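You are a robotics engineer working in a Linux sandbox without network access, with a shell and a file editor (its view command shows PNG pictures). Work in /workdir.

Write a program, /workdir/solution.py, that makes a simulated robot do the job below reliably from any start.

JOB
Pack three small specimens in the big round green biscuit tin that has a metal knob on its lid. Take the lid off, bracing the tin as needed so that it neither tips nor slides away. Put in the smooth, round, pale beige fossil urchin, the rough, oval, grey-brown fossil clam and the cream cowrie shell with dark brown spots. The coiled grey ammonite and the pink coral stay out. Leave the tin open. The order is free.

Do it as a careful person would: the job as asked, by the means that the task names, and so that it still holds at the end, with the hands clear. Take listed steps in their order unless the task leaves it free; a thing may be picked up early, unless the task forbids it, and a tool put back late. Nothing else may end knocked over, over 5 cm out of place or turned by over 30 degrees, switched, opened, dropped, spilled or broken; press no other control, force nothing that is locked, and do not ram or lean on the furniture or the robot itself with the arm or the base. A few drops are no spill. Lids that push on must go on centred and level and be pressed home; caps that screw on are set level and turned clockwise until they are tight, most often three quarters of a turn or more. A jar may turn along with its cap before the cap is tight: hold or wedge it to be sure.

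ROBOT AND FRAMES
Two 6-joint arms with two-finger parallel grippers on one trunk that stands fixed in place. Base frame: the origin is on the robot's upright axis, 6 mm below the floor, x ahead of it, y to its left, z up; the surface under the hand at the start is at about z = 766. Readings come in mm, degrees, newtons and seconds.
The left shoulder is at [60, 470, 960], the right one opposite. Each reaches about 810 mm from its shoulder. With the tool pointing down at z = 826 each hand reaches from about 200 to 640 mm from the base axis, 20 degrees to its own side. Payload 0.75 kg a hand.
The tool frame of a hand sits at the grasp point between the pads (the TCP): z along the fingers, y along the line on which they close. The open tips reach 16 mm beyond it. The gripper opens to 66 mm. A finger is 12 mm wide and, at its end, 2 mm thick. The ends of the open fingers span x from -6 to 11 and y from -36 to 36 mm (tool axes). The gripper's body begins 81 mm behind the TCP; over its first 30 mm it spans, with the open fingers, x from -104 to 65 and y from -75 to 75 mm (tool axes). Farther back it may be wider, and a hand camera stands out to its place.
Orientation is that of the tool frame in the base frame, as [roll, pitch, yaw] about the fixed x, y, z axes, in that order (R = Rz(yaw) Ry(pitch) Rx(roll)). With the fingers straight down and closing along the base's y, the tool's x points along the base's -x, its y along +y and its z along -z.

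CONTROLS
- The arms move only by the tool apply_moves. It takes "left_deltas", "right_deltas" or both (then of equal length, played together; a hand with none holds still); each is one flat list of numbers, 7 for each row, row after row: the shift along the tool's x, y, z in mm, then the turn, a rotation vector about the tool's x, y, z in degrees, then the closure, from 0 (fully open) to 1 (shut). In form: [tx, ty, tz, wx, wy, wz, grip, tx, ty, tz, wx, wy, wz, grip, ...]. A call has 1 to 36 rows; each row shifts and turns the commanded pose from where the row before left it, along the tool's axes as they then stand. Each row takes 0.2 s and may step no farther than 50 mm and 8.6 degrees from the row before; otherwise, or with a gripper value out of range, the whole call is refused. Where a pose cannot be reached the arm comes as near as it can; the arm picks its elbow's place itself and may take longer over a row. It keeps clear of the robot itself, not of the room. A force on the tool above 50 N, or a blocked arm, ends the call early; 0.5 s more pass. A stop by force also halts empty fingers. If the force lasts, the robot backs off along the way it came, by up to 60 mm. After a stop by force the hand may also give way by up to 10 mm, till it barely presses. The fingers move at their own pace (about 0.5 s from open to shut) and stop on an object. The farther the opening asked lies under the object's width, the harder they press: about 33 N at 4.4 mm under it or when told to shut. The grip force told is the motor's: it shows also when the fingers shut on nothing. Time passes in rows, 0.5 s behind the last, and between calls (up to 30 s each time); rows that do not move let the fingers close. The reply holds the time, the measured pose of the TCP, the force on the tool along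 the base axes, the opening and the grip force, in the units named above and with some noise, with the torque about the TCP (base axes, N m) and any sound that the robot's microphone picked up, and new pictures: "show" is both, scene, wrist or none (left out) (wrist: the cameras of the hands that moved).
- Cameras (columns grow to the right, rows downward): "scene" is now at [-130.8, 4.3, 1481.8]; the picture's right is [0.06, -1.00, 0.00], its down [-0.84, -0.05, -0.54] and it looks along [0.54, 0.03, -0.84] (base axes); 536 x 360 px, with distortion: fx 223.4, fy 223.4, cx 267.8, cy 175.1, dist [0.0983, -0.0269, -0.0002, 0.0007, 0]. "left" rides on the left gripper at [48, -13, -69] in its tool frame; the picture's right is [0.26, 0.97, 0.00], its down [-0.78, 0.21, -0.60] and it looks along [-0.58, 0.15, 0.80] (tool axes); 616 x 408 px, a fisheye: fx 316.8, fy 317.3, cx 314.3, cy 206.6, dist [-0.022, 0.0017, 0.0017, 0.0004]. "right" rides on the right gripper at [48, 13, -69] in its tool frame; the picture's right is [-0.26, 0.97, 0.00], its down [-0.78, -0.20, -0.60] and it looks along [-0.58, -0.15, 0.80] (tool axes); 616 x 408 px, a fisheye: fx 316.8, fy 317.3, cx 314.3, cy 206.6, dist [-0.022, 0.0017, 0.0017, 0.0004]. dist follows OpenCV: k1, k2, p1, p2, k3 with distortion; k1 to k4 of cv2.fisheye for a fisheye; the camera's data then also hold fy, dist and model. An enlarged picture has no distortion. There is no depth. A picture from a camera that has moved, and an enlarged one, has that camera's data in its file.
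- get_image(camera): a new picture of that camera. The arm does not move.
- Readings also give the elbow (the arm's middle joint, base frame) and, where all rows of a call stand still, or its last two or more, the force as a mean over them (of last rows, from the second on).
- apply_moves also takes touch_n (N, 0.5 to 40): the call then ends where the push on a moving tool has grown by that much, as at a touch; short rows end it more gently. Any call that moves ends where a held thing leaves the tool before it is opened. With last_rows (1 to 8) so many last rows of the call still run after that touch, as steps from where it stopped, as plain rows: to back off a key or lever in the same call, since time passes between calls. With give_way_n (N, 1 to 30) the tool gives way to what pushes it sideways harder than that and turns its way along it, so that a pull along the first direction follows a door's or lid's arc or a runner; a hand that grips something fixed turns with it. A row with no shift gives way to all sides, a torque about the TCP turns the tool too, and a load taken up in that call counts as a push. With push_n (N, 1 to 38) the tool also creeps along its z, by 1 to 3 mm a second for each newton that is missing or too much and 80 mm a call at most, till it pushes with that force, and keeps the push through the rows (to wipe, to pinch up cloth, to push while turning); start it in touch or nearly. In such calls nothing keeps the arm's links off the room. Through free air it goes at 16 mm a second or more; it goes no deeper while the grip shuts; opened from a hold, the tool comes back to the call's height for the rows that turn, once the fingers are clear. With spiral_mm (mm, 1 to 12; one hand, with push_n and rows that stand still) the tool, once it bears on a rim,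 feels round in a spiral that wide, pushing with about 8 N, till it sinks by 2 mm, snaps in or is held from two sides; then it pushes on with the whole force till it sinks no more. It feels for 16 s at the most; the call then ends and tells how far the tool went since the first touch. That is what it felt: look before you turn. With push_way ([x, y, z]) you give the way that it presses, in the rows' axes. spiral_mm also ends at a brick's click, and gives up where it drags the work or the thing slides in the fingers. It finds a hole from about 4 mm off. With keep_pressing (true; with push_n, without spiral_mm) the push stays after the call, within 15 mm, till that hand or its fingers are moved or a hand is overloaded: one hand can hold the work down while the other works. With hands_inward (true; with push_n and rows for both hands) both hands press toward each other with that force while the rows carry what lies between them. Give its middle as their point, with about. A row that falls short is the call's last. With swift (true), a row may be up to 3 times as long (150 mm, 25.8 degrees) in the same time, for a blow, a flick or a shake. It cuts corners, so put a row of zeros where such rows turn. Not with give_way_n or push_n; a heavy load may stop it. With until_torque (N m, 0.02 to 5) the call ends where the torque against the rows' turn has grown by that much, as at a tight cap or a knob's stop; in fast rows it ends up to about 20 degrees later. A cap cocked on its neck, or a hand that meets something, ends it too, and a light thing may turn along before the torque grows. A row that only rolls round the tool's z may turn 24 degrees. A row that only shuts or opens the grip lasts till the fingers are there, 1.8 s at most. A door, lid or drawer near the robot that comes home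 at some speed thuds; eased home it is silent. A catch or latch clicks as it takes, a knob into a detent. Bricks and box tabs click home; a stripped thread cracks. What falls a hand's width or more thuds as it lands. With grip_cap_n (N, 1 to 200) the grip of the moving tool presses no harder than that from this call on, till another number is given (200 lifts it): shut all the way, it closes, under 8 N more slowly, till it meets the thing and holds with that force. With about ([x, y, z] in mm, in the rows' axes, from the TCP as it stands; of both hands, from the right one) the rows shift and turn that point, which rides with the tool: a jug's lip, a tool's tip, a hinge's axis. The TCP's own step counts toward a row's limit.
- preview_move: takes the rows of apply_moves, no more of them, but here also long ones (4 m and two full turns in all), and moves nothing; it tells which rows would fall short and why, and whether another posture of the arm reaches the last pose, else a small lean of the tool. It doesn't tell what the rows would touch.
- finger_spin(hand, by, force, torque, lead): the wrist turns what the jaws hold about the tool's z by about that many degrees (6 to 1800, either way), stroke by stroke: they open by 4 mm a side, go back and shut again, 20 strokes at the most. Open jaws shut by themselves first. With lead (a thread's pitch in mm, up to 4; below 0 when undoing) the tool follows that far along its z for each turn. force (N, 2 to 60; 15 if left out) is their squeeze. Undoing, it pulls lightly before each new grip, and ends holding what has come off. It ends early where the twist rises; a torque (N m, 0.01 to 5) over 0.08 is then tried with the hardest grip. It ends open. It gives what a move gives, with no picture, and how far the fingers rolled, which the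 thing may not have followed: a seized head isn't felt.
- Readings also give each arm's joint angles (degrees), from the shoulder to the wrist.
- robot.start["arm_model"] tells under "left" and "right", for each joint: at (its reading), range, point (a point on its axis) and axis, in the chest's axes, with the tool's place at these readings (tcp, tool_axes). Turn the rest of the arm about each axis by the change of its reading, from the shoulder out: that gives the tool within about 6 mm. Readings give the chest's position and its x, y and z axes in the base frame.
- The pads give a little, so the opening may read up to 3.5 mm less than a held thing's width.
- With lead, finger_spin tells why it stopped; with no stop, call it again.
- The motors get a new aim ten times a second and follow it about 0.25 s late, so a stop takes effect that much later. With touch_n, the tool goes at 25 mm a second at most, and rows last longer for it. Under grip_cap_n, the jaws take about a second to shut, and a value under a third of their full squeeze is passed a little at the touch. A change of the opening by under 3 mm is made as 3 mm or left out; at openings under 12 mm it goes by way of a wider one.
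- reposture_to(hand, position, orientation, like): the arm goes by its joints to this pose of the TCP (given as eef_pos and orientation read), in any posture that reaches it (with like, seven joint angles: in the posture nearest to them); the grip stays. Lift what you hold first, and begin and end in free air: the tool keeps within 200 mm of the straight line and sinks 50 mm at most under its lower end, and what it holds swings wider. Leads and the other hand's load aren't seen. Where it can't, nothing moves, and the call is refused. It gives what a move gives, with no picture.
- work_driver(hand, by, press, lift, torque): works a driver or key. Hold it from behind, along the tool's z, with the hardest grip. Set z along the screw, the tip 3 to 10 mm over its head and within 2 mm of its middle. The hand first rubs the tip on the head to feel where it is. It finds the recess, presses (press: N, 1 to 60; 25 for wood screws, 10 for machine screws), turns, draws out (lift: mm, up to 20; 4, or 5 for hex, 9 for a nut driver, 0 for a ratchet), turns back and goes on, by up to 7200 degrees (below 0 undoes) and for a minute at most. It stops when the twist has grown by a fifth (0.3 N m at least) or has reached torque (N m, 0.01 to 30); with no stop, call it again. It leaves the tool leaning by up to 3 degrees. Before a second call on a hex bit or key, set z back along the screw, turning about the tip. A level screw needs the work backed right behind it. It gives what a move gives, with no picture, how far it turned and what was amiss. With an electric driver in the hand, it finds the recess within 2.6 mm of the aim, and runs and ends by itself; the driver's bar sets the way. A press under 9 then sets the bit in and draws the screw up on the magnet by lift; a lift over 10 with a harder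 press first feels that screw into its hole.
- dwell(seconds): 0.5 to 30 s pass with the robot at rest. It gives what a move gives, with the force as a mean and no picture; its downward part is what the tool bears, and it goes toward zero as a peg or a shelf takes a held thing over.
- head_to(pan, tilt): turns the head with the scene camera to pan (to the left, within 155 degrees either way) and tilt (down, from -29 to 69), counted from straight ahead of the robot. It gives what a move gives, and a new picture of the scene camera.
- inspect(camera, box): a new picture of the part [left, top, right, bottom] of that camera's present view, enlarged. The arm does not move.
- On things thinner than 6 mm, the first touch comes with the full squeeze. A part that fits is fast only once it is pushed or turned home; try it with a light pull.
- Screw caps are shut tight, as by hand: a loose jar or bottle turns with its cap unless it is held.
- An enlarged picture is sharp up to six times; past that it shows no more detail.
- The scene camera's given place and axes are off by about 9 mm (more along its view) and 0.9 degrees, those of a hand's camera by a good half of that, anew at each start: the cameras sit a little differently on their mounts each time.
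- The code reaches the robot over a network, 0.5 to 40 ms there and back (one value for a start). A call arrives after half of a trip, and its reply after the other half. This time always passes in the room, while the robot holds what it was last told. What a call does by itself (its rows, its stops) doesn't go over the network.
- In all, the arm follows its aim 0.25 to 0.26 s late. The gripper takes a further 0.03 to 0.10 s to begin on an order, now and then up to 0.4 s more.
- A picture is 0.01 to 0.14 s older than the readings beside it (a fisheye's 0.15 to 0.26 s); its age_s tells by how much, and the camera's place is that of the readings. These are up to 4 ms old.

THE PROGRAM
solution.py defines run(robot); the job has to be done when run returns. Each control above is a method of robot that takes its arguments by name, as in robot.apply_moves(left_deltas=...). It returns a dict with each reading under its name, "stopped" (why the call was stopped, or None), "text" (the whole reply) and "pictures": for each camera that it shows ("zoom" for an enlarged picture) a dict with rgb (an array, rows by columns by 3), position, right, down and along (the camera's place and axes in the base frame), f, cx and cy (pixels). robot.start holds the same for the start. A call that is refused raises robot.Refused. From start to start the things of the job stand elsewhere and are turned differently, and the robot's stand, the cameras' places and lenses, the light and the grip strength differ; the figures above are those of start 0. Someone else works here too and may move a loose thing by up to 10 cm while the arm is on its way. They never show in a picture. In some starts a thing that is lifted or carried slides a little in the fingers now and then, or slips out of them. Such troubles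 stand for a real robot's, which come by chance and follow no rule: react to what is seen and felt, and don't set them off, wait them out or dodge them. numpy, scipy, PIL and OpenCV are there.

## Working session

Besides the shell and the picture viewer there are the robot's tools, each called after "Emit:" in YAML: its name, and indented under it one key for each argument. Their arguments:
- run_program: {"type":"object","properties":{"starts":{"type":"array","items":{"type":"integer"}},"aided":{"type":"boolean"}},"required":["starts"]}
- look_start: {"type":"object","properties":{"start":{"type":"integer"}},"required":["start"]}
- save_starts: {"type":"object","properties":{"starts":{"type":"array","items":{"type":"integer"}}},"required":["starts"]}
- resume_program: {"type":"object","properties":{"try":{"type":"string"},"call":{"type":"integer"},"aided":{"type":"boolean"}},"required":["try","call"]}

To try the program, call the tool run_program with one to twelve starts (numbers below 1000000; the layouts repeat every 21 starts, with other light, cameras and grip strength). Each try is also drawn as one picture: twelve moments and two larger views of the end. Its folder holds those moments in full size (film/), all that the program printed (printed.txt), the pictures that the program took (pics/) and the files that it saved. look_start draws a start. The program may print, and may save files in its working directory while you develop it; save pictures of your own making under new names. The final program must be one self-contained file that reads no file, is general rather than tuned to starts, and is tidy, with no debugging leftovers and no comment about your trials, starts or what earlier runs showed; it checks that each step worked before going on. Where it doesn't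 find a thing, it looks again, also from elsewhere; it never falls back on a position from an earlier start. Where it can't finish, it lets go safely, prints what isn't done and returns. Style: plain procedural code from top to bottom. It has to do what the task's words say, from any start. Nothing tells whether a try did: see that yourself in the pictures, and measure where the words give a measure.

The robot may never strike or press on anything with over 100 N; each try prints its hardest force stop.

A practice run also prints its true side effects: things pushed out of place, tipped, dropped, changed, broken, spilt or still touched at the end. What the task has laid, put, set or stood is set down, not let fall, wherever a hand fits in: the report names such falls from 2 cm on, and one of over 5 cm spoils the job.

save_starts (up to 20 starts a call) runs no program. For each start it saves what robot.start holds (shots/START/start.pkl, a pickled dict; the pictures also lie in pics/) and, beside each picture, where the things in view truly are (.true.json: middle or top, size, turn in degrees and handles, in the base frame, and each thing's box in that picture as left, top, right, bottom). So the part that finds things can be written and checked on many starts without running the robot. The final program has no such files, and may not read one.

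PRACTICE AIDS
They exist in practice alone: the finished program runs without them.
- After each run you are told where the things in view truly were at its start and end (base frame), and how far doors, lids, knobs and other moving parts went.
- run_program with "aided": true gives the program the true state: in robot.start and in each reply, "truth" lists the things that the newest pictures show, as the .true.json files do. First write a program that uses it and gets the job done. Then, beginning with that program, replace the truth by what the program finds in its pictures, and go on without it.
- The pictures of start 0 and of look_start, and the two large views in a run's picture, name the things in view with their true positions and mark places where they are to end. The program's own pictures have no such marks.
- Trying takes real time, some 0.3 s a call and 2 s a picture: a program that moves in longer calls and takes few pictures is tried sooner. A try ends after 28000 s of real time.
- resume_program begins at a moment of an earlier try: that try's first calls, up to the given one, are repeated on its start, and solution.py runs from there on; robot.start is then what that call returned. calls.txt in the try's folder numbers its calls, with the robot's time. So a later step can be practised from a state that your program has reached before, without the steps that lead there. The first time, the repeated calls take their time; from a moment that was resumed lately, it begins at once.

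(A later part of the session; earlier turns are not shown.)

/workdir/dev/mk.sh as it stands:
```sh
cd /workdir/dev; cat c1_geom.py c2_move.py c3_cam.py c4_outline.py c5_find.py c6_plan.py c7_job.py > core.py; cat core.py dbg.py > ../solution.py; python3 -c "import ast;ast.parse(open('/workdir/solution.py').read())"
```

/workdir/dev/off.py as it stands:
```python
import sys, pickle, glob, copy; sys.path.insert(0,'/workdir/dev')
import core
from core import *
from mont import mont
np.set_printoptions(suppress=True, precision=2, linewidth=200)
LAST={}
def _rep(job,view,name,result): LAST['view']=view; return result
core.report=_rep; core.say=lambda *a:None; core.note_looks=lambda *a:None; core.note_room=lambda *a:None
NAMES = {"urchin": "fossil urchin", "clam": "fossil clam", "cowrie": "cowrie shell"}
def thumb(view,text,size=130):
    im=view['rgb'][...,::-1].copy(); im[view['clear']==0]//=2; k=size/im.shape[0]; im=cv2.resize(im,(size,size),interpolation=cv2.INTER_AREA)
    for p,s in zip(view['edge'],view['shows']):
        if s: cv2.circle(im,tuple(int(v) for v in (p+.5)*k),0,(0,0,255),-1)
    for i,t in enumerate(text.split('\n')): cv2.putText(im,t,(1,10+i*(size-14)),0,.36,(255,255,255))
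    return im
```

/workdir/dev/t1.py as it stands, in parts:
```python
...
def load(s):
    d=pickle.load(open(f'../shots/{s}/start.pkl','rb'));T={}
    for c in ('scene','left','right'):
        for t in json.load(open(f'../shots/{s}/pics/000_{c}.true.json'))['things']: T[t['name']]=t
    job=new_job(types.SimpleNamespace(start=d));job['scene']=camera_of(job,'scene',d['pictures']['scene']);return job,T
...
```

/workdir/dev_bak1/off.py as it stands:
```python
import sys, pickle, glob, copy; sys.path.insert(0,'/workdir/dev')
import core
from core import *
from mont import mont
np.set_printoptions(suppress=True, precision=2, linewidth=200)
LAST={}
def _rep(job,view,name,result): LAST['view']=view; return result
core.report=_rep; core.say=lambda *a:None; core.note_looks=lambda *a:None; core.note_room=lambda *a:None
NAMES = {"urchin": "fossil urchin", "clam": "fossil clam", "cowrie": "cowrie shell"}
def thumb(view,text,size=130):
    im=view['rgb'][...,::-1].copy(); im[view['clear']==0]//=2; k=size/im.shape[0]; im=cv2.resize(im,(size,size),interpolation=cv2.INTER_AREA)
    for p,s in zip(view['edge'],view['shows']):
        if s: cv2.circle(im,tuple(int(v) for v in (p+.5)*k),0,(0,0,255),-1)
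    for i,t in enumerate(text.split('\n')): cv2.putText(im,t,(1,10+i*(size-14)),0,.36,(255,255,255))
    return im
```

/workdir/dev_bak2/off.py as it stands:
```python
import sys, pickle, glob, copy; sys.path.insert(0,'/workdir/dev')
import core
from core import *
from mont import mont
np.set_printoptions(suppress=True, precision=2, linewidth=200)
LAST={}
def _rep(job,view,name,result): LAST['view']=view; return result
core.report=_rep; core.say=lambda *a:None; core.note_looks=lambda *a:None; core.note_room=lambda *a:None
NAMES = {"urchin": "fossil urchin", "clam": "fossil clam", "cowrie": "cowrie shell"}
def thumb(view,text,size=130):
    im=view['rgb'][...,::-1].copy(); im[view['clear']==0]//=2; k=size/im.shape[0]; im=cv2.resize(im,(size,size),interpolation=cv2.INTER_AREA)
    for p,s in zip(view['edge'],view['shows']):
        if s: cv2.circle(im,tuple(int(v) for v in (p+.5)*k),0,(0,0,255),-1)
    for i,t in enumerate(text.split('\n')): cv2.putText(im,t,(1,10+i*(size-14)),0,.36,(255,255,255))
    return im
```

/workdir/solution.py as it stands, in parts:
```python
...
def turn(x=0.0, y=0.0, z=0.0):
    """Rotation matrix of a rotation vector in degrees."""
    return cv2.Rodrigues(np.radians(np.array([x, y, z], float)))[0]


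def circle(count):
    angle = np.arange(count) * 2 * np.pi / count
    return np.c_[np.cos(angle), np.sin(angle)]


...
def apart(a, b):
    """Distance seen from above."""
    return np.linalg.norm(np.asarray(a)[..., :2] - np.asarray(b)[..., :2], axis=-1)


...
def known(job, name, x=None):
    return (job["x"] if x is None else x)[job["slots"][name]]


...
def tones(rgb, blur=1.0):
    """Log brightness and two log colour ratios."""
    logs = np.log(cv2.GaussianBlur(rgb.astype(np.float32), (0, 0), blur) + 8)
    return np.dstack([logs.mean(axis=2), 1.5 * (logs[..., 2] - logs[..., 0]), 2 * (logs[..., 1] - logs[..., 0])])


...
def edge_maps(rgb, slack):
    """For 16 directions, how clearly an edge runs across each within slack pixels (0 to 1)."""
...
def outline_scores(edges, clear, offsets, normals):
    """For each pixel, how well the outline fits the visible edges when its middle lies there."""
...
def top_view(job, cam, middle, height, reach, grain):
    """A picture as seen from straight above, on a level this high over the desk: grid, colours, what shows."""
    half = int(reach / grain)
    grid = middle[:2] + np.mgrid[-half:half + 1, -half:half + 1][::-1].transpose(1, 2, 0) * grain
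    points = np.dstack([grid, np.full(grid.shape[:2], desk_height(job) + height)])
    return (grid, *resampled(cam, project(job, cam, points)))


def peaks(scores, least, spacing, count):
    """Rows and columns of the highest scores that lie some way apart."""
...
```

View /workdir/runs/024_start107/film.png

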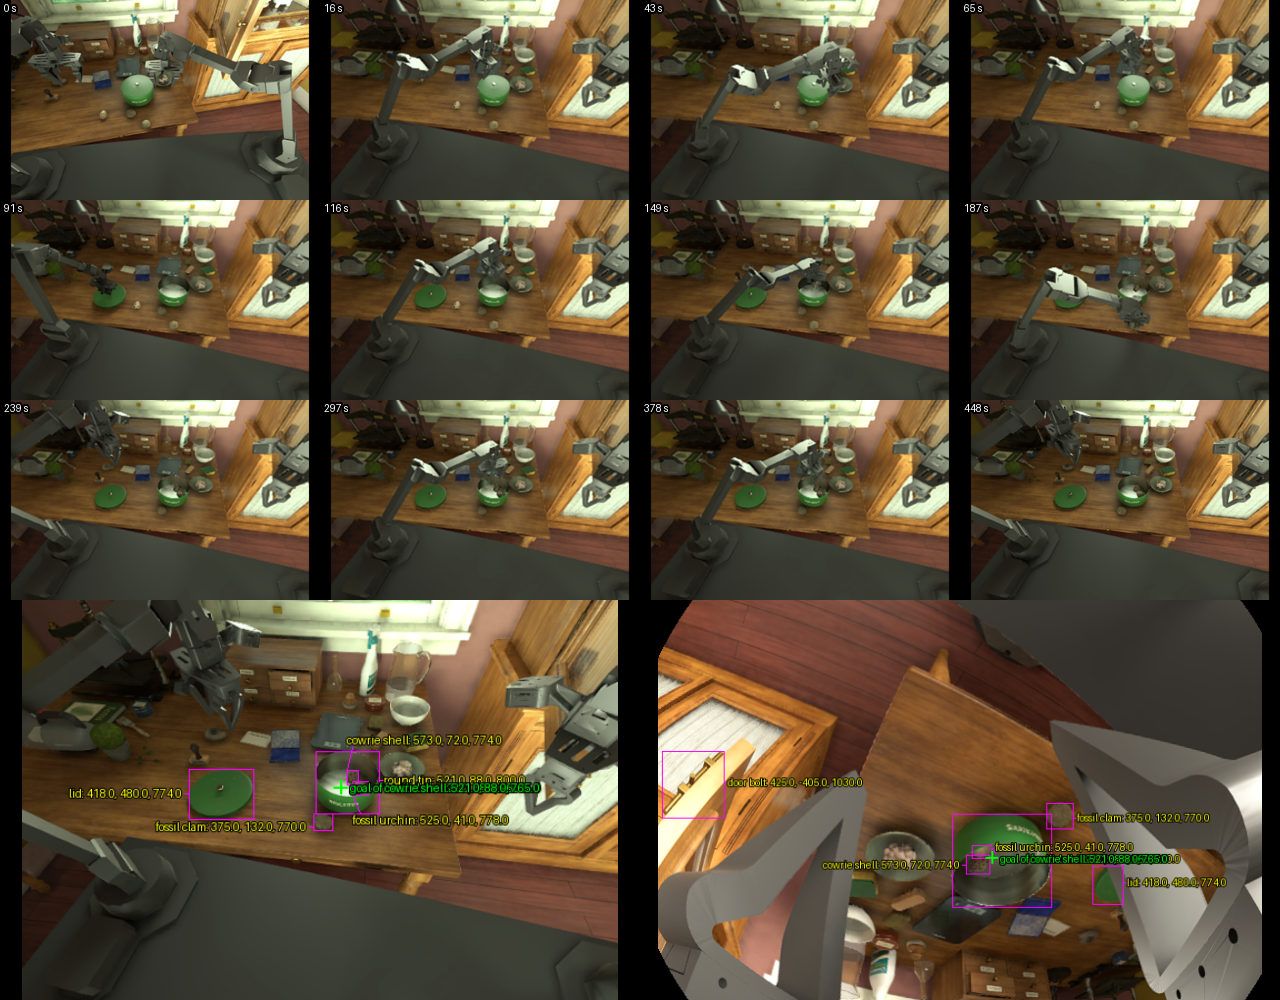

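```bash
cd /workdir/dev; cat pic.py; cat dbg.py; python3 pic.py 107 12 21 26 28 30 32
```

```text
import pickle,sys,cv2,glob
sys.path.insert(0,'/workdir/dev')
from mont import mont
d=sorted(glob.glob('/workdir/runs/*_start'+sys.argv[1]))[-1]
L=pickle.load(open(d+'/log.pkl','rb'))
def im(i):
    a=cv2.resize(cv2.imdecode(list(L[i][2]['pictures'].values())[0]['rgb'],1)[...,::-1],(616,408)).copy(); cv2.putText(a,str(i),(5,20),0,.6,(255,255,255)); return a
ims=[im(int(i)) for i in sys.argv[2:]]
mont(ims,min(3,len(ims)) if len(ims)!=4 else 2,'/tmp/a.png',1)

# ================= practice harness
import sys, copy, pickle, traceback, types, json
DBG = {"log": [], "lines": [], "views": [], "truth": {}, "job": None}
NAMES = {"urchin": "fossil urchin", "clam": "fossil clam", "cowrie": "cowrie shell", "tin": "round tin", "shut tin": "round tin", "rim": "round tin", "lid": "lid", "knob": "lid"}
np.set_printoptions(suppress=True, precision=1, linewidth=200)
def say(*a): DBG["lines"].append("%3d " % (len(DBG["log"]) - 1) + " ".join(("%.2f" % x if isinstance(x, (float, np.floating)) else str(x)) for x in a))
def report(job, view, name, result):
    DBG["job"] = job
    if (name in SPECIMENS and sys._getframe(3).f_code.co_name == "try_as") or (not result and view["shows"].mean() < .2 and "tin" in name): return result
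    im = view["rgb"][..., ::-1].copy(); im[view["clear"] == 0] = im[view["clear"] == 0] // 2 + np.array([60, 0, 0], np.uint8)
    k = 190 / im.shape[0]; im = cv2.resize(im, (190, 190), interpolation=cv2.INTER_AREA)
    for p, s in zip(view["edge"], view["shows"]):
        if s: cv2.circle(im, tuple(int(v) for v in (p + .5) * k), 0, (0, 0, 255) if result else (255, 255, 0), -1)
    cv2.putText(im, "%d %s %s %.2f" % (len(DBG["log"]) - 1, view["cam"]["by"][0], name, view["score"]), (2, 12), 0, .42, (255, 255, 255))
    DBG["views"].append(im)
    t = DBG["truth"].get(NAMES.get(name)); err = ""
    if t:
        if name in SPECIMENS:
            m, f = specimen_body(job, name); err = "err %s size %s lift %.1f tilt %s" % (m - t["centre"], 2 * np.linalg.eigvalsh(f)[::-1] - t["size"], known(job, name)[8], t["tilt"])
        elif name in ("lid", "knob"): err = "err %s knob %s" % (knob_place(job) - t["handles"][0], known(job, "knob"))
        else: err = "err %s r,h %s" % (known(job, "tin")[:2] - t["centre"][:2], known(job, "tin")[2:])
        err += " desk %.1f" % (desk_height(job) - DBG["desk"])
    say("  see", view["cam"]["by"], name, "OK" if result else "FAIL", "sc %.2f vis %.2f sur %.1f res %.2f" % (view["score"], view["shows"].mean(), view.get("cost", 0) ** .5, np.median(abs(view.get("left", 0)))), err)
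    return result
def note_looks(job, view, size, spots, roughness, tone, ground, costs):
    say("  looks", known(job, "stranger")[:2], size, "spots %.2f rough %.3f" % (spots, roughness), "%.2f %.2f %.2f" % tuple(tone), {k: round(float(v), 1) for k, v in costs.items()})
    DBG.setdefault("looks", []).append(dict({k: v for k, v in view.items() if k != "cam"}, by=view["cam"]["by"], state=known(job, "stranger"), call=len(DBG["log"]) - 1, tin=known(job, "tin")))
def note_room(job, cams, grid, plain, room):
    im = top_view(job, cams[-1], known(job, "tin"), 0, 780, 3.0)[1][..., ::-1].copy()
    for m, c in ((plain, (255, 255, 0)), (room > 45, (0, 255, 255)), (room > 109, (0, 0, 255))):
        cv2.drawContours(im, cv2.findContours(m.astype(np.uint8), 1, 1)[0], -1, c)
    DBG["rooms"] = DBG.get("rooms", 0) + 1; cv2.imwrite("room%d.png" % DBG["rooms"], im.transpose(1, 0, 2)[::-1, ::-1])
def nearest_truth(place):
    c = [(apart(t["centre"], place), n, t["tilt"]) for n, t in DBG["truth"].items() if n.split()[-1] in ("urchin", "clam", "shell", "coral", "ammonite")]
    return "TRUE %s %.0f tilt %s" % (min(c)[1], min(c)[0], min(c)[2]) if c and min(c)[0] < 30 else ""
def take_truth(r):
    for t in r.get("truth", []):
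        if "size" in t: DBG["truth"][t["name"]] = t
        if t["name"] == "round tin": DBG.setdefault("desk", t["foot_top_z"][0])
def pack_reply(r):
    r = dict(r); r["pictures"] = {k: dict(p, rgb=cv2.imencode(".png", np.ascontiguousarray(p["rgb"]), [cv2.IMWRITE_PNG_COMPRESSION, 1])[1]) for k, p in r.get("pictures", {}).items()}
    return r
def proxy(robot):
    P = types.SimpleNamespace(start=robot.start, Refused=robot.Refused)
    DBG["log"].append(("start", {}, pack_reply(robot.start))); take_truth(robot.start)
    def mk(n):
        def f(**kw):
            r = getattr(robot, n)(**kw); DBG["log"].append((n, kw, pack_reply(r))); take_truth(r)
            odd = [l for l in r["text"].split("\n") if not l.startswith(("time", "left_", "right_", "chest", "head", "stops so far", "left joints", "right joints"))]
            if n == "reposture_to": say("!! repost", np.array(r[kw["hand"] + "_eef_pos"]) - kw["position"], r["time"] - DBG["log"][-2][2]["time"], kw["like"], r[kw["hand"] + "_joint angles"], odd)
            if n == "apply_moves" and (odd or r["stopped"]): say("!!", r["stopped"], [o for o in odd if o != r["stopped"]])
            return r
        return f
    for n in ("apply_moves", "get_image", "inspect", "head_to", "dwell", "reposture_to", "preview_move"): setattr(P, n, mk(n))
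    return P
def held_truth(job, hand):
    p, R = hand_pose(job, hand)
    for t in job["now"].get("truth", []):
        if t["name"] in NAMES.values() and t["name"] != "round tin":
            c = t.get("handles", [t["centre"]])[0]
            if np.linalg.norm(c - p) < 40: return "| %s %s foot %.0f tilt %s" % (t["name"][-6:], ((c - p) @ R).round(0), t["foot_top_z"][0] - DBG["desk"], t["tilt"])
    return ""
_move, _run, _open = move, run, set_opening
def move(job, hand, *aims, **kw):
    ok = _move(job, hand, *aims, **kw); DBG["job"] = job
    say("move", hand[0], "t%.0f" % job["now"]["time"], np.array(aims[-1]).round(0), "off", hand_aim(job, hand) - aims[-1], "F", np.array(job["now"][hand + "_wrist_force"]).round(0), "g", opening(job, hand), held_truth(job, hand))
    return inject(job, hand, aims) and ok
FAULTS = 0
PROBE = 0
_approach = approach
def approach(job, hand, name, aim_now, tol):
    ok = _approach(job, hand, name, aim_now, tol)
    if ok and PROBE and name != "knob":
        a = aim_now(); out = []
        for h in np.arange(-2, -21, -2.5):
            _move(job, hand, raised(a, h), pace=8, free=False)
            p, R = hand_pose(job, hand)
            out.append((round(float(p[2] + np.min(np.vstack(fingers(opening(job, hand))) @ R[2]) - desk_height(job)), 1), round(job["now"][hand + "_wrist_force"][2])))
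            if out[-1][1] > 18: break
        say("probe", hand, name, a[3:], job["arms"][hand]["mount"][2], out)
        _move(job, hand, raised(a, 25)); _move(job, hand, raised(a, 10)); _move(job, hand, a, pace=10, free=False)
    return ok
SHIFT = 0
def inject(job, hand, aims):
    if SHIFT and DBG.get("shifts", 0) < 1 and "packer" in job:
        r = DBG.setdefault("rng2", np.random.default_rng(int(abs(job["robot"].start["left_eef_pos"][0] * 1000))))
        when = DBG.setdefault("when", r.choice(["lid", "lid", "between"]))
        high = hand_pose(job, hand)[0][2] - desk_height(job) > 130
        if (when == "lid" and sys._getframe(3).f_code.co_name == "take_lid_off" and len(job["found"]) == 3) or (when == "carry" and sys._getframe(2).f_code.co_name == "carry_over" and packed(job)) or (when == "between" and packed(job) and sys._getframe(3).f_code.co_name == "grasp"):
            DBG["shifts"] = 1; d = r.uniform(50, 100) * unit(r.normal(size=2))
            for n in ["tin", *packed(job)]: job["x"][job["slots"][n][:2]] += d
            say("!! SHIFT", when, d)
    rng = DBG.setdefault("rng", np.random.default_rng(int(abs(job["robot"].start["left_eef_pos"][0] * 1000 + job["robot"].start["right_eef_pos"][1] * 70))))
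    if not FAULTS or not holds(job, hand) or DBG.get("faults", 0) >= FAULTS: return True
    high = hand_pose(job, hand)[0][2] - desk_height(job)
    if job["arms"][hand]["load"] and high > 100 and rng.random() < .3:
        DBG["faults"] = DBG.get("faults", 0) + 1
        say("!! INJECT", held_truth(job, hand))
        _open(job, hand, opening(job, hand) + 5); _open(job, hand, 0); play(job, hand, [np.zeros(6)] * 5)
        return False
    return True
_measure, _bare = measure, bare_desk
def frozen(job):
    return {k: copy.deepcopy(job[k]) for k in ("x", "cov", "slots", "arms", "found", "open", "handled")}
def measure(job, cam, name, search, least=0.62):
    kw = dict(least=least)
    rec = dict(job=frozen(job), cam=cam, name=name, search=search, kw=kw, call=len(DBG["log"]) - 1, truth=dict(DBG["truth"]))
    v = _measure(job, cam, name, search, **kw); rec["ok"] = bool(v); DBG.setdefault("meas", []).append(rec); return v
def bare_desk(job, cams):
    DBG.setdefault("meas", []).append(dict(job=frozen(job), cams=list(cams), name="desk", truth=dict(DBG["truth"]))); return _bare(job, cams)
def set_opening(job, hand, width, **kw):
    w = _open(job, hand, width, **kw); say("grip", hand[0], float(width), "->", w, job["now"][hand + "_grip_force"]); return w
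def run(robot):
    try: _run(proxy(robot))
    except Exception:
        say(traceback.format_exc()); print("CRASH", traceback.format_exc()[-500:])
    finally:
        pickle.dump(DBG["log"], open("log.pkl", "wb")); open("dbg.txt", "w").write("\n".join(DBG["lines"]) + "\n")
        pickle.dump(DBG.get("meas", []), open("meas.pkl", "wb"))
        V = DBG["views"]
        for i in range(0, len(V), 50):
            v = V[i:i + 50]; v += [np.zeros_like(V[0])] * (-len(v) % 10)
            cv2.imwrite("views%d.png" % (i // 50), np.vstack([np.hstack(v[j:j + 10]) for j in range(0, len(v), 10)]))
```

View /tmp/a.png

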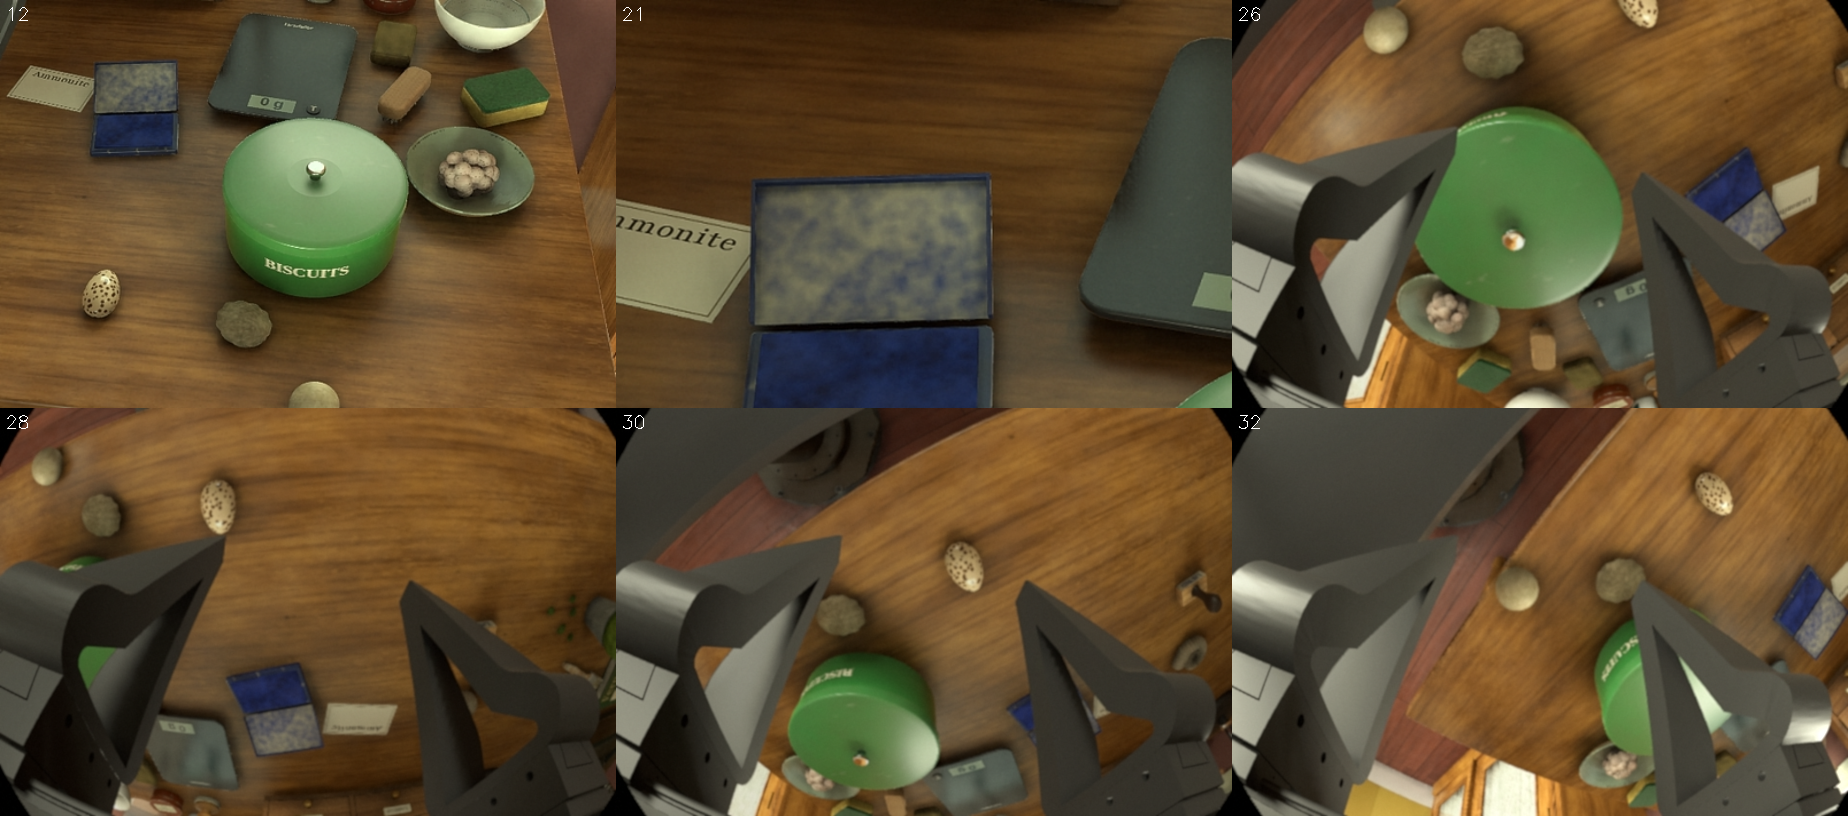

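```bash
cd /workdir/dev; cat c4_outline.py; sed -n 1,108p c3_cam.py
```

```text
# ---------------------------------------------------------------- shapes and their outlines

BALL = np.vstack([ring(np.cos(a), np.sin(a), 36) for a in np.radians(np.arange(-84, 85, 12))])
KNOB_RISE, LID_SKIRT, LID_OVERHANG, TIN_FLOOR = 15.0, 15.0, 3.0, 4.0
SPECIMENS = {"urchin": (47.0, 43.5, 31.5), "clam": (55.5, 49.0, 24.0), "cowrie": (58.0, 37.0, 26.0)}
TEXTURES = {"urchin": (0.0051, 0.0059, 0.11), "clam": (0.0086, 0.0116, 0.33), "cowrie": (0.109, 0.025, 0.19)}
OUTLINE_MISFITS = {"urchin": 0.35, "clam": 0.38, "cowrie": 0.58}
COWRIE_UNDERSIDE = (0.028, 0.024, 0.22)


def within_tin(job, name):
    return apart(known(job, name), known(job, "tin")) < known(job, "tin")[2]


def packed(job):
    return [name for name in SPECIMENS if name in job["found"] and within_tin(job, name)]


def ground_under(job, name, x=None):
    return desk_height(job, x) + TIN_FLOOR * within_tin(job, name)


def specimen_body(job, name, x=None):
    """A specimen's middle, and the symmetric matrix that stretches a unit ball to its form."""
    px, py, cos, sin, radius, half_height, tip_x, tip_y, lift = known(job, name, x)
    form = np.array([[radius + cos, sin, tip_x], [sin, radius - cos, tip_y], [tip_x, tip_y, half_height]])
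    return np.array([px, py, ground_under(job, name, x) + lift + np.linalg.norm(form[2])]), form


def lid_pose(job, x=None):
    """Middle of the lid's top and its axes; the lid is kept as a shift and a tilt, while shut from its seat."""
    px, py, _, height = known(job, "tin", x)
    lid = known(job, "lid", x)
    origin = np.zeros(3) if job["open"] else np.array([px, py, height + 1])
    return origin + desk_height(job, x) * UP + lid[:3], turn(lid[3], lid[4])


def knob_place(job, x=None):
    top, axes = lid_pose(job, x)
    return top + axes @ known(job, "knob", x)[:3]


def shape_points(job, name, x=None):
    """Points whose convex hull is the named shape."""
    if name in SPECIMENS:
        middle, form = specimen_body(job, name, x)
        return middle + BALL @ form
    px, py, radius, height = known(job, "tin", x)
    foot = ring(radius, desk_height(job, x) + 1) + [px, py, 0]
    rim = foot + (height - 1) * UP
    if name in ("tin", "rim", "foot"):
        return np.vstack({"tin": [foot, rim], "rim": [rim], "foot": [foot, (foot + rim) / 2]}[name])
    top, axes = lid_pose(job, x)
    if name == "knob":
        r = known(job, "knob", x)[3]
        return knob_place(job, x) + np.vstack([ring(r - 2.2, 4), ring(r, 1), ring(r, -1), ring(r - 2.2, -4)]) @ axes.T
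    radius += LID_OVERHANG
    lid = top + np.vstack([ring(radius - 2, 0), ring(radius, -2.5), ring(radius - 1, -LID_SKIRT)]) @ axes.T
    return lid if name == "lid" else np.vstack([foot, lid])


def shape_unknowns(name):
    if name in SPECIMENS:
        return ["desk", name]
    return ["desk", "tin"] + {"shut tin": ["lid"], "lid": ["lid"], "knob": ["lid", "knob"]}.get(name, [])


def tones(rgb, blur=1.0):
    """Log brightness and two log colour ratios."""
    logs = np.log(cv2.GaussianBlur(rgb.astype(np.float32), (0, 0), blur) + 8)
    return np.dstack([logs.mean(axis=2), 1.5 * (logs[..., 2] - logs[..., 0]), 2 * (logs[..., 1] - logs[..., 0])])


def resampled(cam, pixels):
    pixels = pixels.astype(np.float32)
    return (cv2.remap(cam["rgb"], pixels, None, cv2.INTER_LINEAR, borderMode=cv2.BORDER_REPLICATE),
            cv2.remap(cam["clear"], pixels, None, cv2.INTER_NEAREST))


def view_of(job, cam, points, margin):
    """The part of a picture round these points, as a pinhole camera that faces them would see it."""
    place, axes = camera_pose(job, cam)
    middle = (points.mean(axis=0) - place) @ axes
    distance = np.linalg.norm(middle)
    right = unit(np.cross([0, 1, 0], middle))
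    facing = np.c_[right, np.cross(middle / distance, right), middle / distance]
    rays = (points - place) @ axes @ facing
    extent = distance * np.max(np.linalg.norm(rays[:, :2], axis=1) / np.maximum(rays[:, 2], 0.4 * distance))
    grain = max(distance / cam["focal"][0], 0.4, extent / 160)
    half = int((1.2 * extent + margin) / grain) + 8
    grid = np.mgrid[-half:half + 1, -half:half + 1][::-1].transpose(1, 2, 0) * grain
    rgb, clear = resampled(cam, to_pixels(cam, np.dstack([grid, np.full(grid.shape[:2], distance)]) @ facing.T))
    return {"cam": cam, "facing": facing, "focal": distance / grain, "half": half, "grain": grain,
            "rgb": rgb, "clear": clear}


def in_view(job, view, points, x=None):
    place, axes = camera_pose(job, view["cam"], x)
    rays = (points - place) @ (axes @ view["facing"])
    return rays[:, :2] / np.maximum(rays[:, 2:], 5.0) * view["focal"] + view["half"]


def outline_of(pixels, count):
    """Evenly spaced points on the convex hull of some pixels, and the outward normals there."""
    hull = cv2.convexHull(pixels.astype(np.float32))[:, 0].astype(float)
    hull = np.vstack([hull, hull[:1]])
    marks = np.r_[0, np.cumsum(np.linalg.norm(np.diff(hull, axis=0), axis=1))]
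    points = np.column_stack([np.interp(np.arange(count) * marks[-1] / count, marks, column) for column in hull.T])
    normals = unit(np.roll(points, -1, axis=0) - np.roll(points, 1, axis=0))[:, ::-1] * [1, -1]
    return points, normals * np.sign(np.sum((points - points.mean(axis=0)) * normals))


def edge_maps(rgb, slack):
    """For 16 directions, how clearly an edge runs across each within slack pixels (0 to 1)."""
    picture = tones(rgb)
    gx, gy = cv2.Sobel(picture, -1, 1, 0) / 8, cv2.Sobel(picture, -1, 0, 1) / 8
    xx, xy, yy = (np.sum(a * b, axis=2) for a, b in ((gx, gx), (gx, gy), (gy, gy)))
    slopes = [np.sqrt(np.maximum(c * c * xx + 2 * c * s * xy + s * s * yy, 0)) for c, s in circle(32)[:16].tolist()]
    edges = [np.maximum(slopes[i] - slopes[i - 8], 0) for i in range(16)]
    disc = cv2.getStructuringElement(cv2.MORPH_ELLIPSE, (2 * slack + 1, 2 * slack + 1))
    return [cv2.dilate(edge / (edge + 0.03), disc) for edge in edges]


def outline_scores(edges, clear, offsets, normals):
    """For each pixel, how well the outline fits the visible edges when its middle lies there."""
    total, seen = np.zeros((2, *clear.shape), np.float32)
    for offset, normal in zip(np.round(offsets), normals):
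        shift = np.array([[1, 0, -offset[0]], [0, 1, -offset[1]]])
        visible = cv2.warpAffine(clear, shift, clear.shape[::-1], flags=cv2.INTER_NEAREST)
        edge = edges[int(round(bearing(normal) / 11.25)) % 16]
        total += visible * cv2.warpAffine(edge, shift, clear.shape[::-1], flags=cv2.INTER_NEAREST)
        seen += visible
    hidden = 0.25 * (len(offsets) - seen)
    return cv2.GaussianBlur((total + 0.3 * hidden) / (seen + hidden), (0, 0), 1.0)


def spots_of(view):
    """For each pixel, how clearly it belongs to a small round dark spot (0 to 1)."""
    scale = np.hypot(1.0 / view["grain"], 0.6)
    light = cv2.GaussianBlur(np.log(view["rgb"].mean(axis=2) + 120), (0, 0), scale)
    xx, xy, yy = (cv2.Sobel(light, -1, dx, 2 - dx) / 4 for dx in (2, 1, 0))
    least_curvature = (xx + yy) / 2 - np.hypot((xx - yy) / 2, xy)
    return np.clip(least_curvature * scale ** 2 / 0.012 - 0.6, 0, 1).astype(np.float32)


def depth_within(view, outline):
    """How many mm each pixel lies within an outline."""
    inside = np.zeros_like(view["clear"])
    cv2.fillPoly(inside, [np.round(outline).astype(np.int32)], 1)
    inward, outward = (cv2.distanceTransform(mask, cv2.DIST_L2, 3) for mask in (inside, 1 - inside))
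    return view["grain"] * (inward - outward)


def trace(view, spotted):
    """Follow the strongest smooth edge near a located outline: its points, and which of them show."""
    points, normals, band = view["outline"], view["normals"], view["band"]
    offsets = np.arange(-band, band + 0.1, 0.33)
    grid = (points[:, None] + normals[:, None] * offsets[:, None]).astype(np.float32)
    picture = cv2.GaussianBlur(view["rgb"].astype(np.float32), (0, 0), 0.8)
    strip = cv2.remap(picture, grid, None, cv2.INTER_CUBIC, borderMode=cv2.BORDER_REPLICATE)
    change = np.gradient(strip, 0.33, axis=1) / (strip.mean(axis=1, keepdims=True) + 8)
    strength = np.sqrt(change.mean(axis=2) ** 2 + 12 * change.var(axis=2))
    strength = np.maximum(strength - 0.6 * cv2.blur(strength, (31, 1)), 0)
    clear = cv2.remap(view["clear"], grid, None, cv2.INTER_NEAREST) > 0
    visible = clear[:, abs(offsets) < 3].all(axis=1)
    gain = strength / (strength + 0.05) * clear
    if spotted:
        spots = cv2.remap(spots_of(view), grid, None, cv2.INTER_LINEAR) * clear
        gain -= 1.5 * np.maximum.accumulate(spots[:, ::-1], axis=1)[:, ::-1]
    gain = gain * visible[:, None] - 0.1 * (offsets / band) ** 2
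    bend = min(0.3 * view["grain"] ** 2, 0.12) * (offsets[:, None] - offsets) ** 2
    count, best, back = len(points), np.zeros(len(offsets)), []
    for i in range(2 * count):
        options = best - bend
        back.append(options.argmax(axis=1))
        best = options.max(axis=1) + gain[i % count]
    k, path = best.argmax(), np.zeros(count, int)
    for i in range(2 * count - 1, count // 2 - 1, -1):
        path[i % count], k = k, back[i][k]
    each = np.arange(count)
    return grid[each, path].astype(float), visible & clear[each, path] & (strength[each, path] > 0.008)


def outside(pixels, points):
    """How far the points lie outside the convex hull of some pixels."""
    ways = circle(120).T
    return np.max(points @ ways - np.max(pixels @ ways, axis=0), axis=1)


def locate(job, cam, name, search):
    """The view of a shape, with the place within search mm where its outline meets most edges, and how well."""
    points = shape_points(job, name)
    view = view_of(job, cam, points, search)
    hide_behind_tin(job, view, name)
    grain, half = view["grain"], view["half"]
    outline, normals = outline_of(in_view(job, view, points), 96)
    unsure = np.sqrt(np.diag(job["cov"])[job["slots"][name][2:8]].max()) / grain if name in SPECIMENS else 0
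    band = max(4.0, 0.22 * min(np.ptp(outline, axis=0).mean() / 2, 45 / grain), 2.3 * unsure)
    edges = edge_maps(view["rgb"], int(max(band / 3.5, 0.9 * unsure)) + 1)
    scores = outline_scores(edges, view["clear"], outline[::3] - half, normals[::3])
    scores[np.hypot(*(np.indices(scores.shape) - half)) > search / grain + 1] = 0
    _, score, _, best = cv2.minMaxLoc(scores)
    return dict(view, score=score, outline=outline + best - half, normals=normals, band=band)


def measure(job, cam, name, search, least=0.62):
    """Trace a shape within search mm of where it is expected and feed the filter; the view if it was found."""
    view = locate(job, cam, name, search)
    edge, shows = trace(view, name == "cowrie")
    view.update(edge=edge, shows=shows)
    grain = view["grain"]
    if view["score"] < least or shows.mean() < (0.25 if name == "rim" else 0.35):
        return report(job, view, name, None)

    def misfit(x):
        return grain * outside(in_view(job, view, shape_points(job, name, x), x), edge[shows])

    noise = np.hypot(0.9, 0.7 * grain)
    unknowns, trust = shape_unknowns(name) + [cam["by"]], 4 / noise ** 2 / len(edge)
    loose = fitted(job, allowing_for_shift(job, name), unknowns, misfit, trust, noise * np.array([60, 5, 2, 1.5]))
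    left = misfit(loose[0])
    view.update(left=left)
    if np.mean(abs(left) < 1.7 * noise) < 0.65 or loose[2] > 30:
        return report(job, view, name, None)
    strict = fitted(job, job["cov"], unknowns, misfit, trust / (1 + (left / 1.5 / noise) ** 2) ** 2, [np.inf] * 2)
    view.update(cost=strict[2])
    job["x"], job["cov"], _ = strict if strict[2] < loose[2] + 16 else loose
    return report(job, view, name, view)


def allowing_for_shift(job, name):
    """The filter's covariance if this thing may have been moved; what lies in the tin goes with it."""
    cov = job["cov"].copy()
    if name in SPECIMENS:
        things, stretch = [name], job["slots"][name][2:4]
        cov[stretch, stretch] += 3 ** 2
    else:
        things = ["lid"] if name in ("lid", "knob") and job["open"] else ["tin", *packed(job)]
    for slots in np.array([job["slots"][thing][:2] for thing in things]).T:
        cov[np.ix_(slots, slots)] += 45 ** 2
    return cov


def hide_behind_tin(job, view, name):
    """Mark what the tin covers of a specimen's view as not seen."""
    if name not in SPECIMENS:
        return
    tin, eye, middle = known(job, "tin"), camera_pose(job, view["cam"])[0], known(job, name)
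    if apart(middle, tin) < tin[2]:
        beyond = np.ones_like(view["clear"])
        blot(beyond, in_view(job, view, shape_points(job, "rim")), 0)
        if eye[2] > desk_height(job) + tin[3] + 40:
            view["clear"][beyond > 0] = 0
    elif (eye[:2] - middle[:2]) @ (tin[:2] - middle[:2]) > 0.3 * apart(middle, tin) ** 2:
        blot(view["clear"], in_view(job, view, shape_points(job, "tin")), 3)


# ---------------------------------------------------------------- cameras

def lens_factor(cam, r):
    terms = cam["dist"][:4] if cam["fisheye"] else cam["dist"][:2]
    return 1 + sum(k * r ** (2 * i + 2) for i, k in enumerate(terms))


def to_pixels(cam, rays):
    """Pixels of rays given in the camera's own axes."""
    side = np.hypot(rays[..., 0], rays[..., 1]) + 1e-9
    r = np.arctan2(side, rays[..., 2])
    if not cam["fisheye"]:
        r = np.tan(np.minimum(r, 1.08))
    return rays[..., :2] * (r * lens_factor(cam, r) / side)[..., None] * cam["focal"] + cam["centre"]


def camera_pose(job, cam, x=None):
    """The camera's true place and axes."""
    if cam["by"] == "scene":
        error = known(job, "scene", x)
        return cam["place"] + cam["axes"] @ error[:3], cam["axes"] @ turn(*error[3:])
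    place, axes = true_pose(job, cam["by"], cam["joints"], x)
    return place + axes @ (cam["place"] + job["arms"][cam["by"]]["mount"]), axes @ cam["axes"]


def project(job, cam, points):
    place, axes = camera_pose(job, cam)
    return to_pixels(cam, (points - place) @ axes)


def blot(mask, pixels, margin):
    """Clear the convex hull of these pixels, and a margin round it, from a mask."""
    hull = cv2.convexHull(np.clip(pixels, -5000, 5000).astype(np.int32))
    cv2.fillConvexPoly(mask, hull, 0)
    cv2.polylines(mask, [hull], True, 0, 2 * int(margin) + 1)


def camera_of(job, by, picture):
    """A picture with its camera's data; a hand camera's place and axes are kept in the tool frame."""
    cam = {"by": by, "rgb": np.ascontiguousarray(picture["rgb"], np.uint8),
           "place": np.array(picture["position"], float),
           "axes": np.array([picture["right"], picture["down"], picture["along"]], float).T,
           "focal": np.array([picture["f"], picture.get("fy", picture["f"])], float),
           "centre": np.array([picture["cx"], picture["cy"]], float),
           "dist": picture.get("dist", ()), "fisheye": picture.get("model") == "fisheye"}
    cam["clear"] = np.pad(np.ones(np.array(cam["rgb"].shape[:2]) - 4, np.uint8), 2)
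    if by != "scene":
        place, axes = read_pose(job["now"], by)
        cam.update(place=axes.T @ (cam["place"] - place), axes=axes.T @ cam["axes"], joints=read_joints(job["now"], by))
        rows, columns = np.indices(cam["clear"].shape)
        cam["clear"][np.hypot(columns - cam["centre"][0], rows - cam["centre"][1]) > 1.03 * cam["focal"][0]] = 0
        for part in (*fingers(opening(job, by)), *job["arms"][by]["load"]):
            blot(cam["clear"], to_pixels(cam, (part - cam["place"] - job["arms"][by]["mount"]) @ cam["axes"]), 5)
    return cam


def snap(job, by):
    return camera_of(job, by, job["robot"].get_image(camera=by)["pictures"][by])


def zoom(job, point, reach):
    """An enlarged scene picture that shows about reach mm to all sides of a point."""
    cam = job["scene"]
    size = np.array(cam["rgb"].shape[1::-1])
    place, axes = camera_pose(job, cam)
    half = size * np.clip(reach * cam["focal"][0] / max((point - place) @ axes[:, 2], 1.0) / size[1], 1 / 16, 0.5)
    middle = np.clip(project(job, cam, point), half, size - half)
    box = [int(v) for v in np.r_[middle - half, middle + half]]
    return camera_of(job, "scene", job["robot"].inspect(camera="scene", box=box)["pictures"]["zoom"])


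def fingers(width):
    """Points on the two fingers, in the tool frame."""
    z = np.linspace(16, -81, 15)
    levels = [-81, -55, -40, -15, 16]
    front, back = np.interp(z, levels, [21, 28, 27, 18, 9]), np.interp(z, levels, [-22, -22, -19, -11, -2])
    inner = np.full(len(z), width / 2)
    outer = inner + np.interp(z, levels, [26, 26, 25, 15, 2.5])
    finger = np.vstack([np.c_[x, y, z] for x in (front, back) for y in (inner, outer)])
    return finger, finger * [1, -1, 1]


def calibrate_mount(job, hand, cams):
    """Find how far the hand camera sits from its given place, by where the open fingertips show."""
    share = np.linspace(0.15, 0.85, 10)[:, None]
    tips = [np.vstack([a + share * (b - a) for a, b in zip(line, line[1:])])
            for line in (TIP_OUTLINE, TIP_OUTLINE * [1, -1, 1])]
    cam, outward = cams[0], []
    for tip in tips:
        pixels = to_pixels(cam, (tip - cam["place"]) @ cam["axes"])
        normals = unit(np.gradient(pixels.reshape(3, -1, 2), axis=1).reshape(-1, 2))[:, ::-1] * [1, -1]
        outward.append(normals * np.sign(np.sum((pixels - pixels.mean(0)) * normals, axis=1))[:, None])
    points, outward = np.vstack(tips), np.vstack(outward)
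    picture = cv2.GaussianBlur(np.mean([c["rgb"].max(axis=2) for c in cams], axis=0), (0, 0), 0.8)

    def contrast(shift, gap):
        pixels = to_pixels(cam, (points - cam["place"] - shift[..., None, :]) @ cam["axes"])
        outer, inner = (map_coordinates(picture, (pixels + side * outward).T[::-1], order=1).T for side in (gap, -gap))
        return np.arcsinh((outer - inner) / 15).mean(axis=-1)

    shifts = np.mgrid[-14:14.1:0.8, -12:12.1:0.8, -18:18.1:1.2].reshape(3, -1).T
    best = shifts[np.argmax(contrast(shifts, 2.5))]
    simplex = best + np.vstack([np.zeros(3), 0.6 * np.eye(3)])
    fit = minimize(lambda shift: -contrast(shift, 1.2), best, method="Nelder-Mead", options={"initial_simplex": simplex})
    job["arms"][hand]["mount"] = fit.x
    say("mount", -fit.fun, fit.x)
```

```bash
cd /workdir/dev; cat t12.py | head -50; cat > t15.py <<'E'
import sys,pickle,numpy as np,cv2
exec(open('/workdir/solution.py').read())
M=pickle.load(open('/workdir/runs/024_start107/meas.pkl','rb'))
seen=set()
for m in M:
    if m['name'] in('shut tin','tin') and m['call'] not in seen and m['call']<45:
        seen.add(m['call']); job=m['job']; cam=m['cam']
        grain, tin = 1.8, known(job, "tin")
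        grid, rgb, clear = top_view(job, cam, tin, 14, 520, grain)
        edges, ways = edge_maps(rgb, 1), circle(32)
        ovals = [(r, r, 0) for r in (22, 25, 28)] + [(a, b, h) for a, b in ((30, 20), (29, 24)) for h in range(0, 180, 20)]
        scores = 0
        for a, b, heading in ovals:
            axes = turn(z=heading)[:2, :2]
            scores = np.maximum(scores, outline_scores(edges, clear, ways * [a, b] @ axes.T / grain, ways * [b, a] @ axes.T))
        _, blueness, greenness = np.moveaxis(tones(rgb, 4), 2, 0)
        t=m['truth']['fossil clam']
        near=apart(grid,t['centre'])<22
        c=np.unravel_index((scores*near).argmax(),scores.shape)
        print(m['call'],cam['by'],t['size'],'score %.2f green %.2f b-g %.2f'%(scores[c],greenness[c],blueness[c]-greenness[c]), [round(float(scores[p]),2) for p in peaks(scores*(clear>0)*(abs(greenness + 0.25) < 0.45) * (abs(blueness - greenness + 0.2) < 0.3)* (apart(grid, tin) < 490),.5,30/grain,12)])
E
python3 t15.py
```

```text
from off import *
from multiprocessing import Pool
import re,os
cv2.setNumThreads(1)
def work(d):
    f='/tmp/ds/%s.pkl'%d.split('/')[-1]
    if os.path.exists(f): return
    out=[];M=pickle.load(open(d+'/meas.pkl','rb'));todo=[];seen=set();high=0
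    for r in M:
        if r['name']=='desk': continue
        job=r['job']
        if r['name'] in SPECIMENS and r['search'] in (14,45):
            p=known(job,r['name'])[:2];k=(r['call'],tuple((p/10).round()))
            if k not in seen and len(todo)<60: seen.add(k);todo.append((r,p))
        elif r['cam']['by']!='scene' and r['name'] in('shut tin',) and high<1 and (r['call'],) not in seen:
            high+=1;seen.add((r['call'],));todo+=[(r,p) for p in oval_places(job,r['cam'])]
    for r,p in todo:
        for name in SPECIMENS:
            job=copy.deepcopy(r['job']);job['handled']=set();job['found']=set()
            for n in SPECIMENS: del job['slots'][n];believe(job,n,np.zeros(9),[])
            v=try_as(job,r['cam'],name,p)
            if not v or v['shows'].mean()<.8: continue
            q=known(job,name)
            c=min((apart(t['centre'],q),n,t['tilt']) for n,t in r['truth'].items() if n.split()[-1] in ("urchin", "clam", "shell", "coral", "ammonite"))
            dist=np.linalg.norm(camera_pose(job,r['cam'])[0]-specimen_body(job,name)[0])
            out.append(dict(v,by=r['cam']['by'],cam=None,name=name,true=c[1] if c[0]<26 else '',tilt=c[2],run=d.split('/')[-1].replace('start',''),call=r['call'],dist=dist,search=r['search'],place=q[:2],tin=known(job,'tin'),key=(d,r['call'],tuple(p))))
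    pickle.dump(out,open(f,'wb'))
if __name__=='__main__':
    os.makedirs('/tmp/ds',exist_ok=True)
    D={}
    for d in sorted(glob.glob('/workdir/runs/0*')):
        if d.split('/')[-1]>='011' and os.path.exists(d+'/meas.pkl'): D.setdefault(d.split('start')[1],d)
    with Pool(2) as P: P.map(work,list(D.values()),1)
    print(len(D))
8 scene [60.0, 53.0, 26.0] score 0.85 green -0.19 b-g -0.56 [0.77, 0.72, 0.69, 0.65, 0.63, 0.63, 0.62, 0.61, 0.6, 0.57, 0.56, 0.55]
10 scene [60.0, 53.0, 26.0] score 0.77 green -0.18 b-g -0.56 [0.74, 0.68, 0.66, 0.61, 0.61, 0.59, 0.59, 0.58, 0.55, 0.54, 0.54, 0.53]
12 scene [60.0, 53.0, 26.0] score 0.85 green -0.19 b-g -0.56 [0.73, 0.73, 0.7, 0.65, 0.62, 0.61, 0.61, 0.59, 0.58, 0.57, 0.56, 0.56]
26 left [60.0, 53.0, 26.0] score 0.85 green -0.23 b-g -0.54 [0.86, 0.78, 0.69, 0.65, 0.62, 0.61, 0.6, 0.56, 0.56, 0.52, 0.52, 0.51]
28 left [60.0, 53.0, 26.0] score 0.78 green -0.23 b-g -0.53 [0.82, 0.8, 0.59, 0.57, 0.56, 0.54, 0.54, 0.53, 0.53, 0.53, 0.52, 0.51]
30 left [60.0, 53.0, 26.0] score 0.80 green -0.24 b-g -0.53 [0.86, 0.6, 0.59, 0.59, 0.58, 0.58, 0.55, 0.54, 0.54, 0.5]
32 left [60.0, 53.0, 26.0] score 0.82 green -0.25 b-g -0.52 [0.87, 0.87, 0.64, 0.63, 0.59, 0.59, 0.56, 0.56, 0.52, 0.51, 0.51, 0.5]
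34 left [60.0, 53.0, 26.0] score 0.77 green -0.21 b-g -0.53 [0.85]
36 left [60.0, 53.0, 26.0] score 0.30 green 0.62 b-g -0.87 [0.62, 0.62, 0.62, 0.59, 0.59, 0.59, 0.58, 0.58, 0.54, 0.52, 0.5]
38 left [60.0, 53.0, 26.0] score 0.75 green -0.25 b-g -0.59 [0.62, 0.59, 0.58, 0.56, 0.56, 0.55, 0.54, 0.52, 0.51]
40 left [60.0, 53.0, 26.0] score 0.30 green 0.14 b-g -1.40 [0.73, 0.66, 0.6, 0.6]
42 left [60.0, 53.0, 26.0] score 0.30 green 0.81 b-g -1.08 [0.67, 0.63, 0.62, 0.62, 0.61, 0.58, 0.58, 0.57, 0.57, 0.56, 0.55, 0.55]
```

Emit:
save_starts:
  starts: [1000,1001,1002,1003,1004,1005,1006,1007,1008,1009,1010,1011,1012,1013,1014,1015,1016,1017,1018,1019]

```text
shots/1000: start.pkl, pics/000_scene.true.json, pics/000_right.true.json, pics/000_left.true.json
shots/1001: start.pkl, pics/000_scene.true.json, pics/000_right.true.json, pics/000_left.true.json
shots/1002: start.pkl, pics/000_scene.true.json, pics/000_right.true.json, pics/000_left.true.json
shots/1003: start.pkl, pics/000_scene.true.json, pics/000_right.true.json, pics/000_left.true.json
shots/1004: start.pkl, pics/000_scene.true.json, pics/000_right.true.json, pics/000_left.true.json
shots/1005: start.pkl, pics/000_scene.true.json, pics/000_right.true.json, pics/000_left.true.json
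shots/1006: start.pkl, pics/000_scene.true.json, pics/000_right.true.json, pics/000_left.true.json
shots/1007: start.pkl, pics/000_scene.true.json, pics/000_right.true.json, pics/000_left.true.json
shots/1008: start.pkl, pics/000_scene.true.json, pics/000_right.true.json, pics/000_left.true.json
shots/1009: start.pkl, pics/000_scene.true.json, pics/000_right.true.json, pics/000_left.true.json
shots/1010: start.pkl, pics/000_scene.true.json, pics/000_right.true.json, pics/000_left.true.json
shots/1011: start.pkl, pics/000_scene.true.json, pics/000_right.true.json, pics/000_left.true.json
shots/1012: start.pkl, pics/000_scene.true.json, pics/000_right.true.json, pics/000_left.true.json
shots/1013: start.pkl, pics/000_scene.true.json, pics/000_right.true.json, pics/000_left.true.json
shots/1014: start.pkl, pics/000_scene.true.json, pics/000_right.true.json, pics/000_left.true.json
shots/1015: start.pkl, pics/000_scene.true.json, pics/000_right.true.json, pics/000_left.true.json
shots/1016: start.pkl, pics/000_scene.true.json, pics/000_right.true.json, pics/000_left.true.json
shots/1017: start.pkl, pics/000_scene.true.json, pics/000_right.true.json, pics/000_left.true.json
shots/1018: start.pkl, pics/000_scene.true.json, pics/000_right.true.json, pics/000_left.true.json
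shots/1019: start.pkl, pics/000_scene.true.json, pics/000_right.true.json, pics/000_left.true.json
```

Emit:
save_starts:
  starts: [1020,1021,1022,1023,1024,1025,1026,1027,1028,1029,1030,1031,1032,1033,1034,1035,1036,1037,1038,1039]

```text
shots/1020: start.pkl, pics/000_scene.true.json, pics/000_right.true.json, pics/000_left.true.json
shots/1021: start.pkl, pics/000_scene.true.json, pics/000_right.true.json, pics/000_left.true.json
shots/1022: start.pkl, pics/000_scene.true.json, pics/000_right.true.json, pics/000_left.true.json
shots/1023: start.pkl, pics/000_scene.true.json, pics/000_right.true.json, pics/000_left.true.json
shots/1024: start.pkl, pics/000_scene.true.json, pics/000_right.true.json, pics/000_left.true.json
shots/1025: start.pkl, pics/000_scene.true.json, pics/000_right.true.json, pics/000_left.true.json
shots/1026: start.pkl, pics/000_scene.true.json, pics/000_right.true.json, pics/000_left.true.json
shots/1027: start.pkl, pics/000_scene.true.json, pics/000_right.true.json, pics/000_left.true.json
shots/1028: start.pkl, pics/000_scene.true.json, pics/000_right.true.json, pics/000_left.true.json
shots/1029: start.pkl, pics/000_scene.true.json, pics/000_right.true.json, pics/000_left.true.json
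shots/1030: start.pkl, pics/000_scene.true.json, pics/000_right.true.json, pics/000_left.true.json
shots/1031: start.pkl, pics/000_scene.true.json, pics/000_right.true.json, pics/000_left.true.json
shots/1032: start.pkl, pics/000_scene.true.json, pics/000_right.true.json, pics/000_left.true.json
shots/1033: start.pkl, pics/000_scene.true.json, pics/000_right.true.json, pics/000_left.true.json
shots/1034: start.pkl, pics/000_scene.true.json, pics/000_right.true.json, pics/000_left.true.json
shots/1035: start.pkl, pics/000_scene.true.json, pics/000_right.true.json, pics/000_left.true.json
shots/1036: start.pkl, pics/000_scene.true.json, pics/000_right.true.json, pics/000_left.true.json
shots/1037: start.pkl, pics/000_scene.true.json, pics/000_right.true.json, pics/000_left.true.json
shots/1038: start.pkl, pics/000_scene.true.json, pics/000_right.true.json, pics/000_left.true.json
shots/1039: start.pkl, pics/000_scene.true.json, pics/000_right.true.json, pics/000_left.true.json
```

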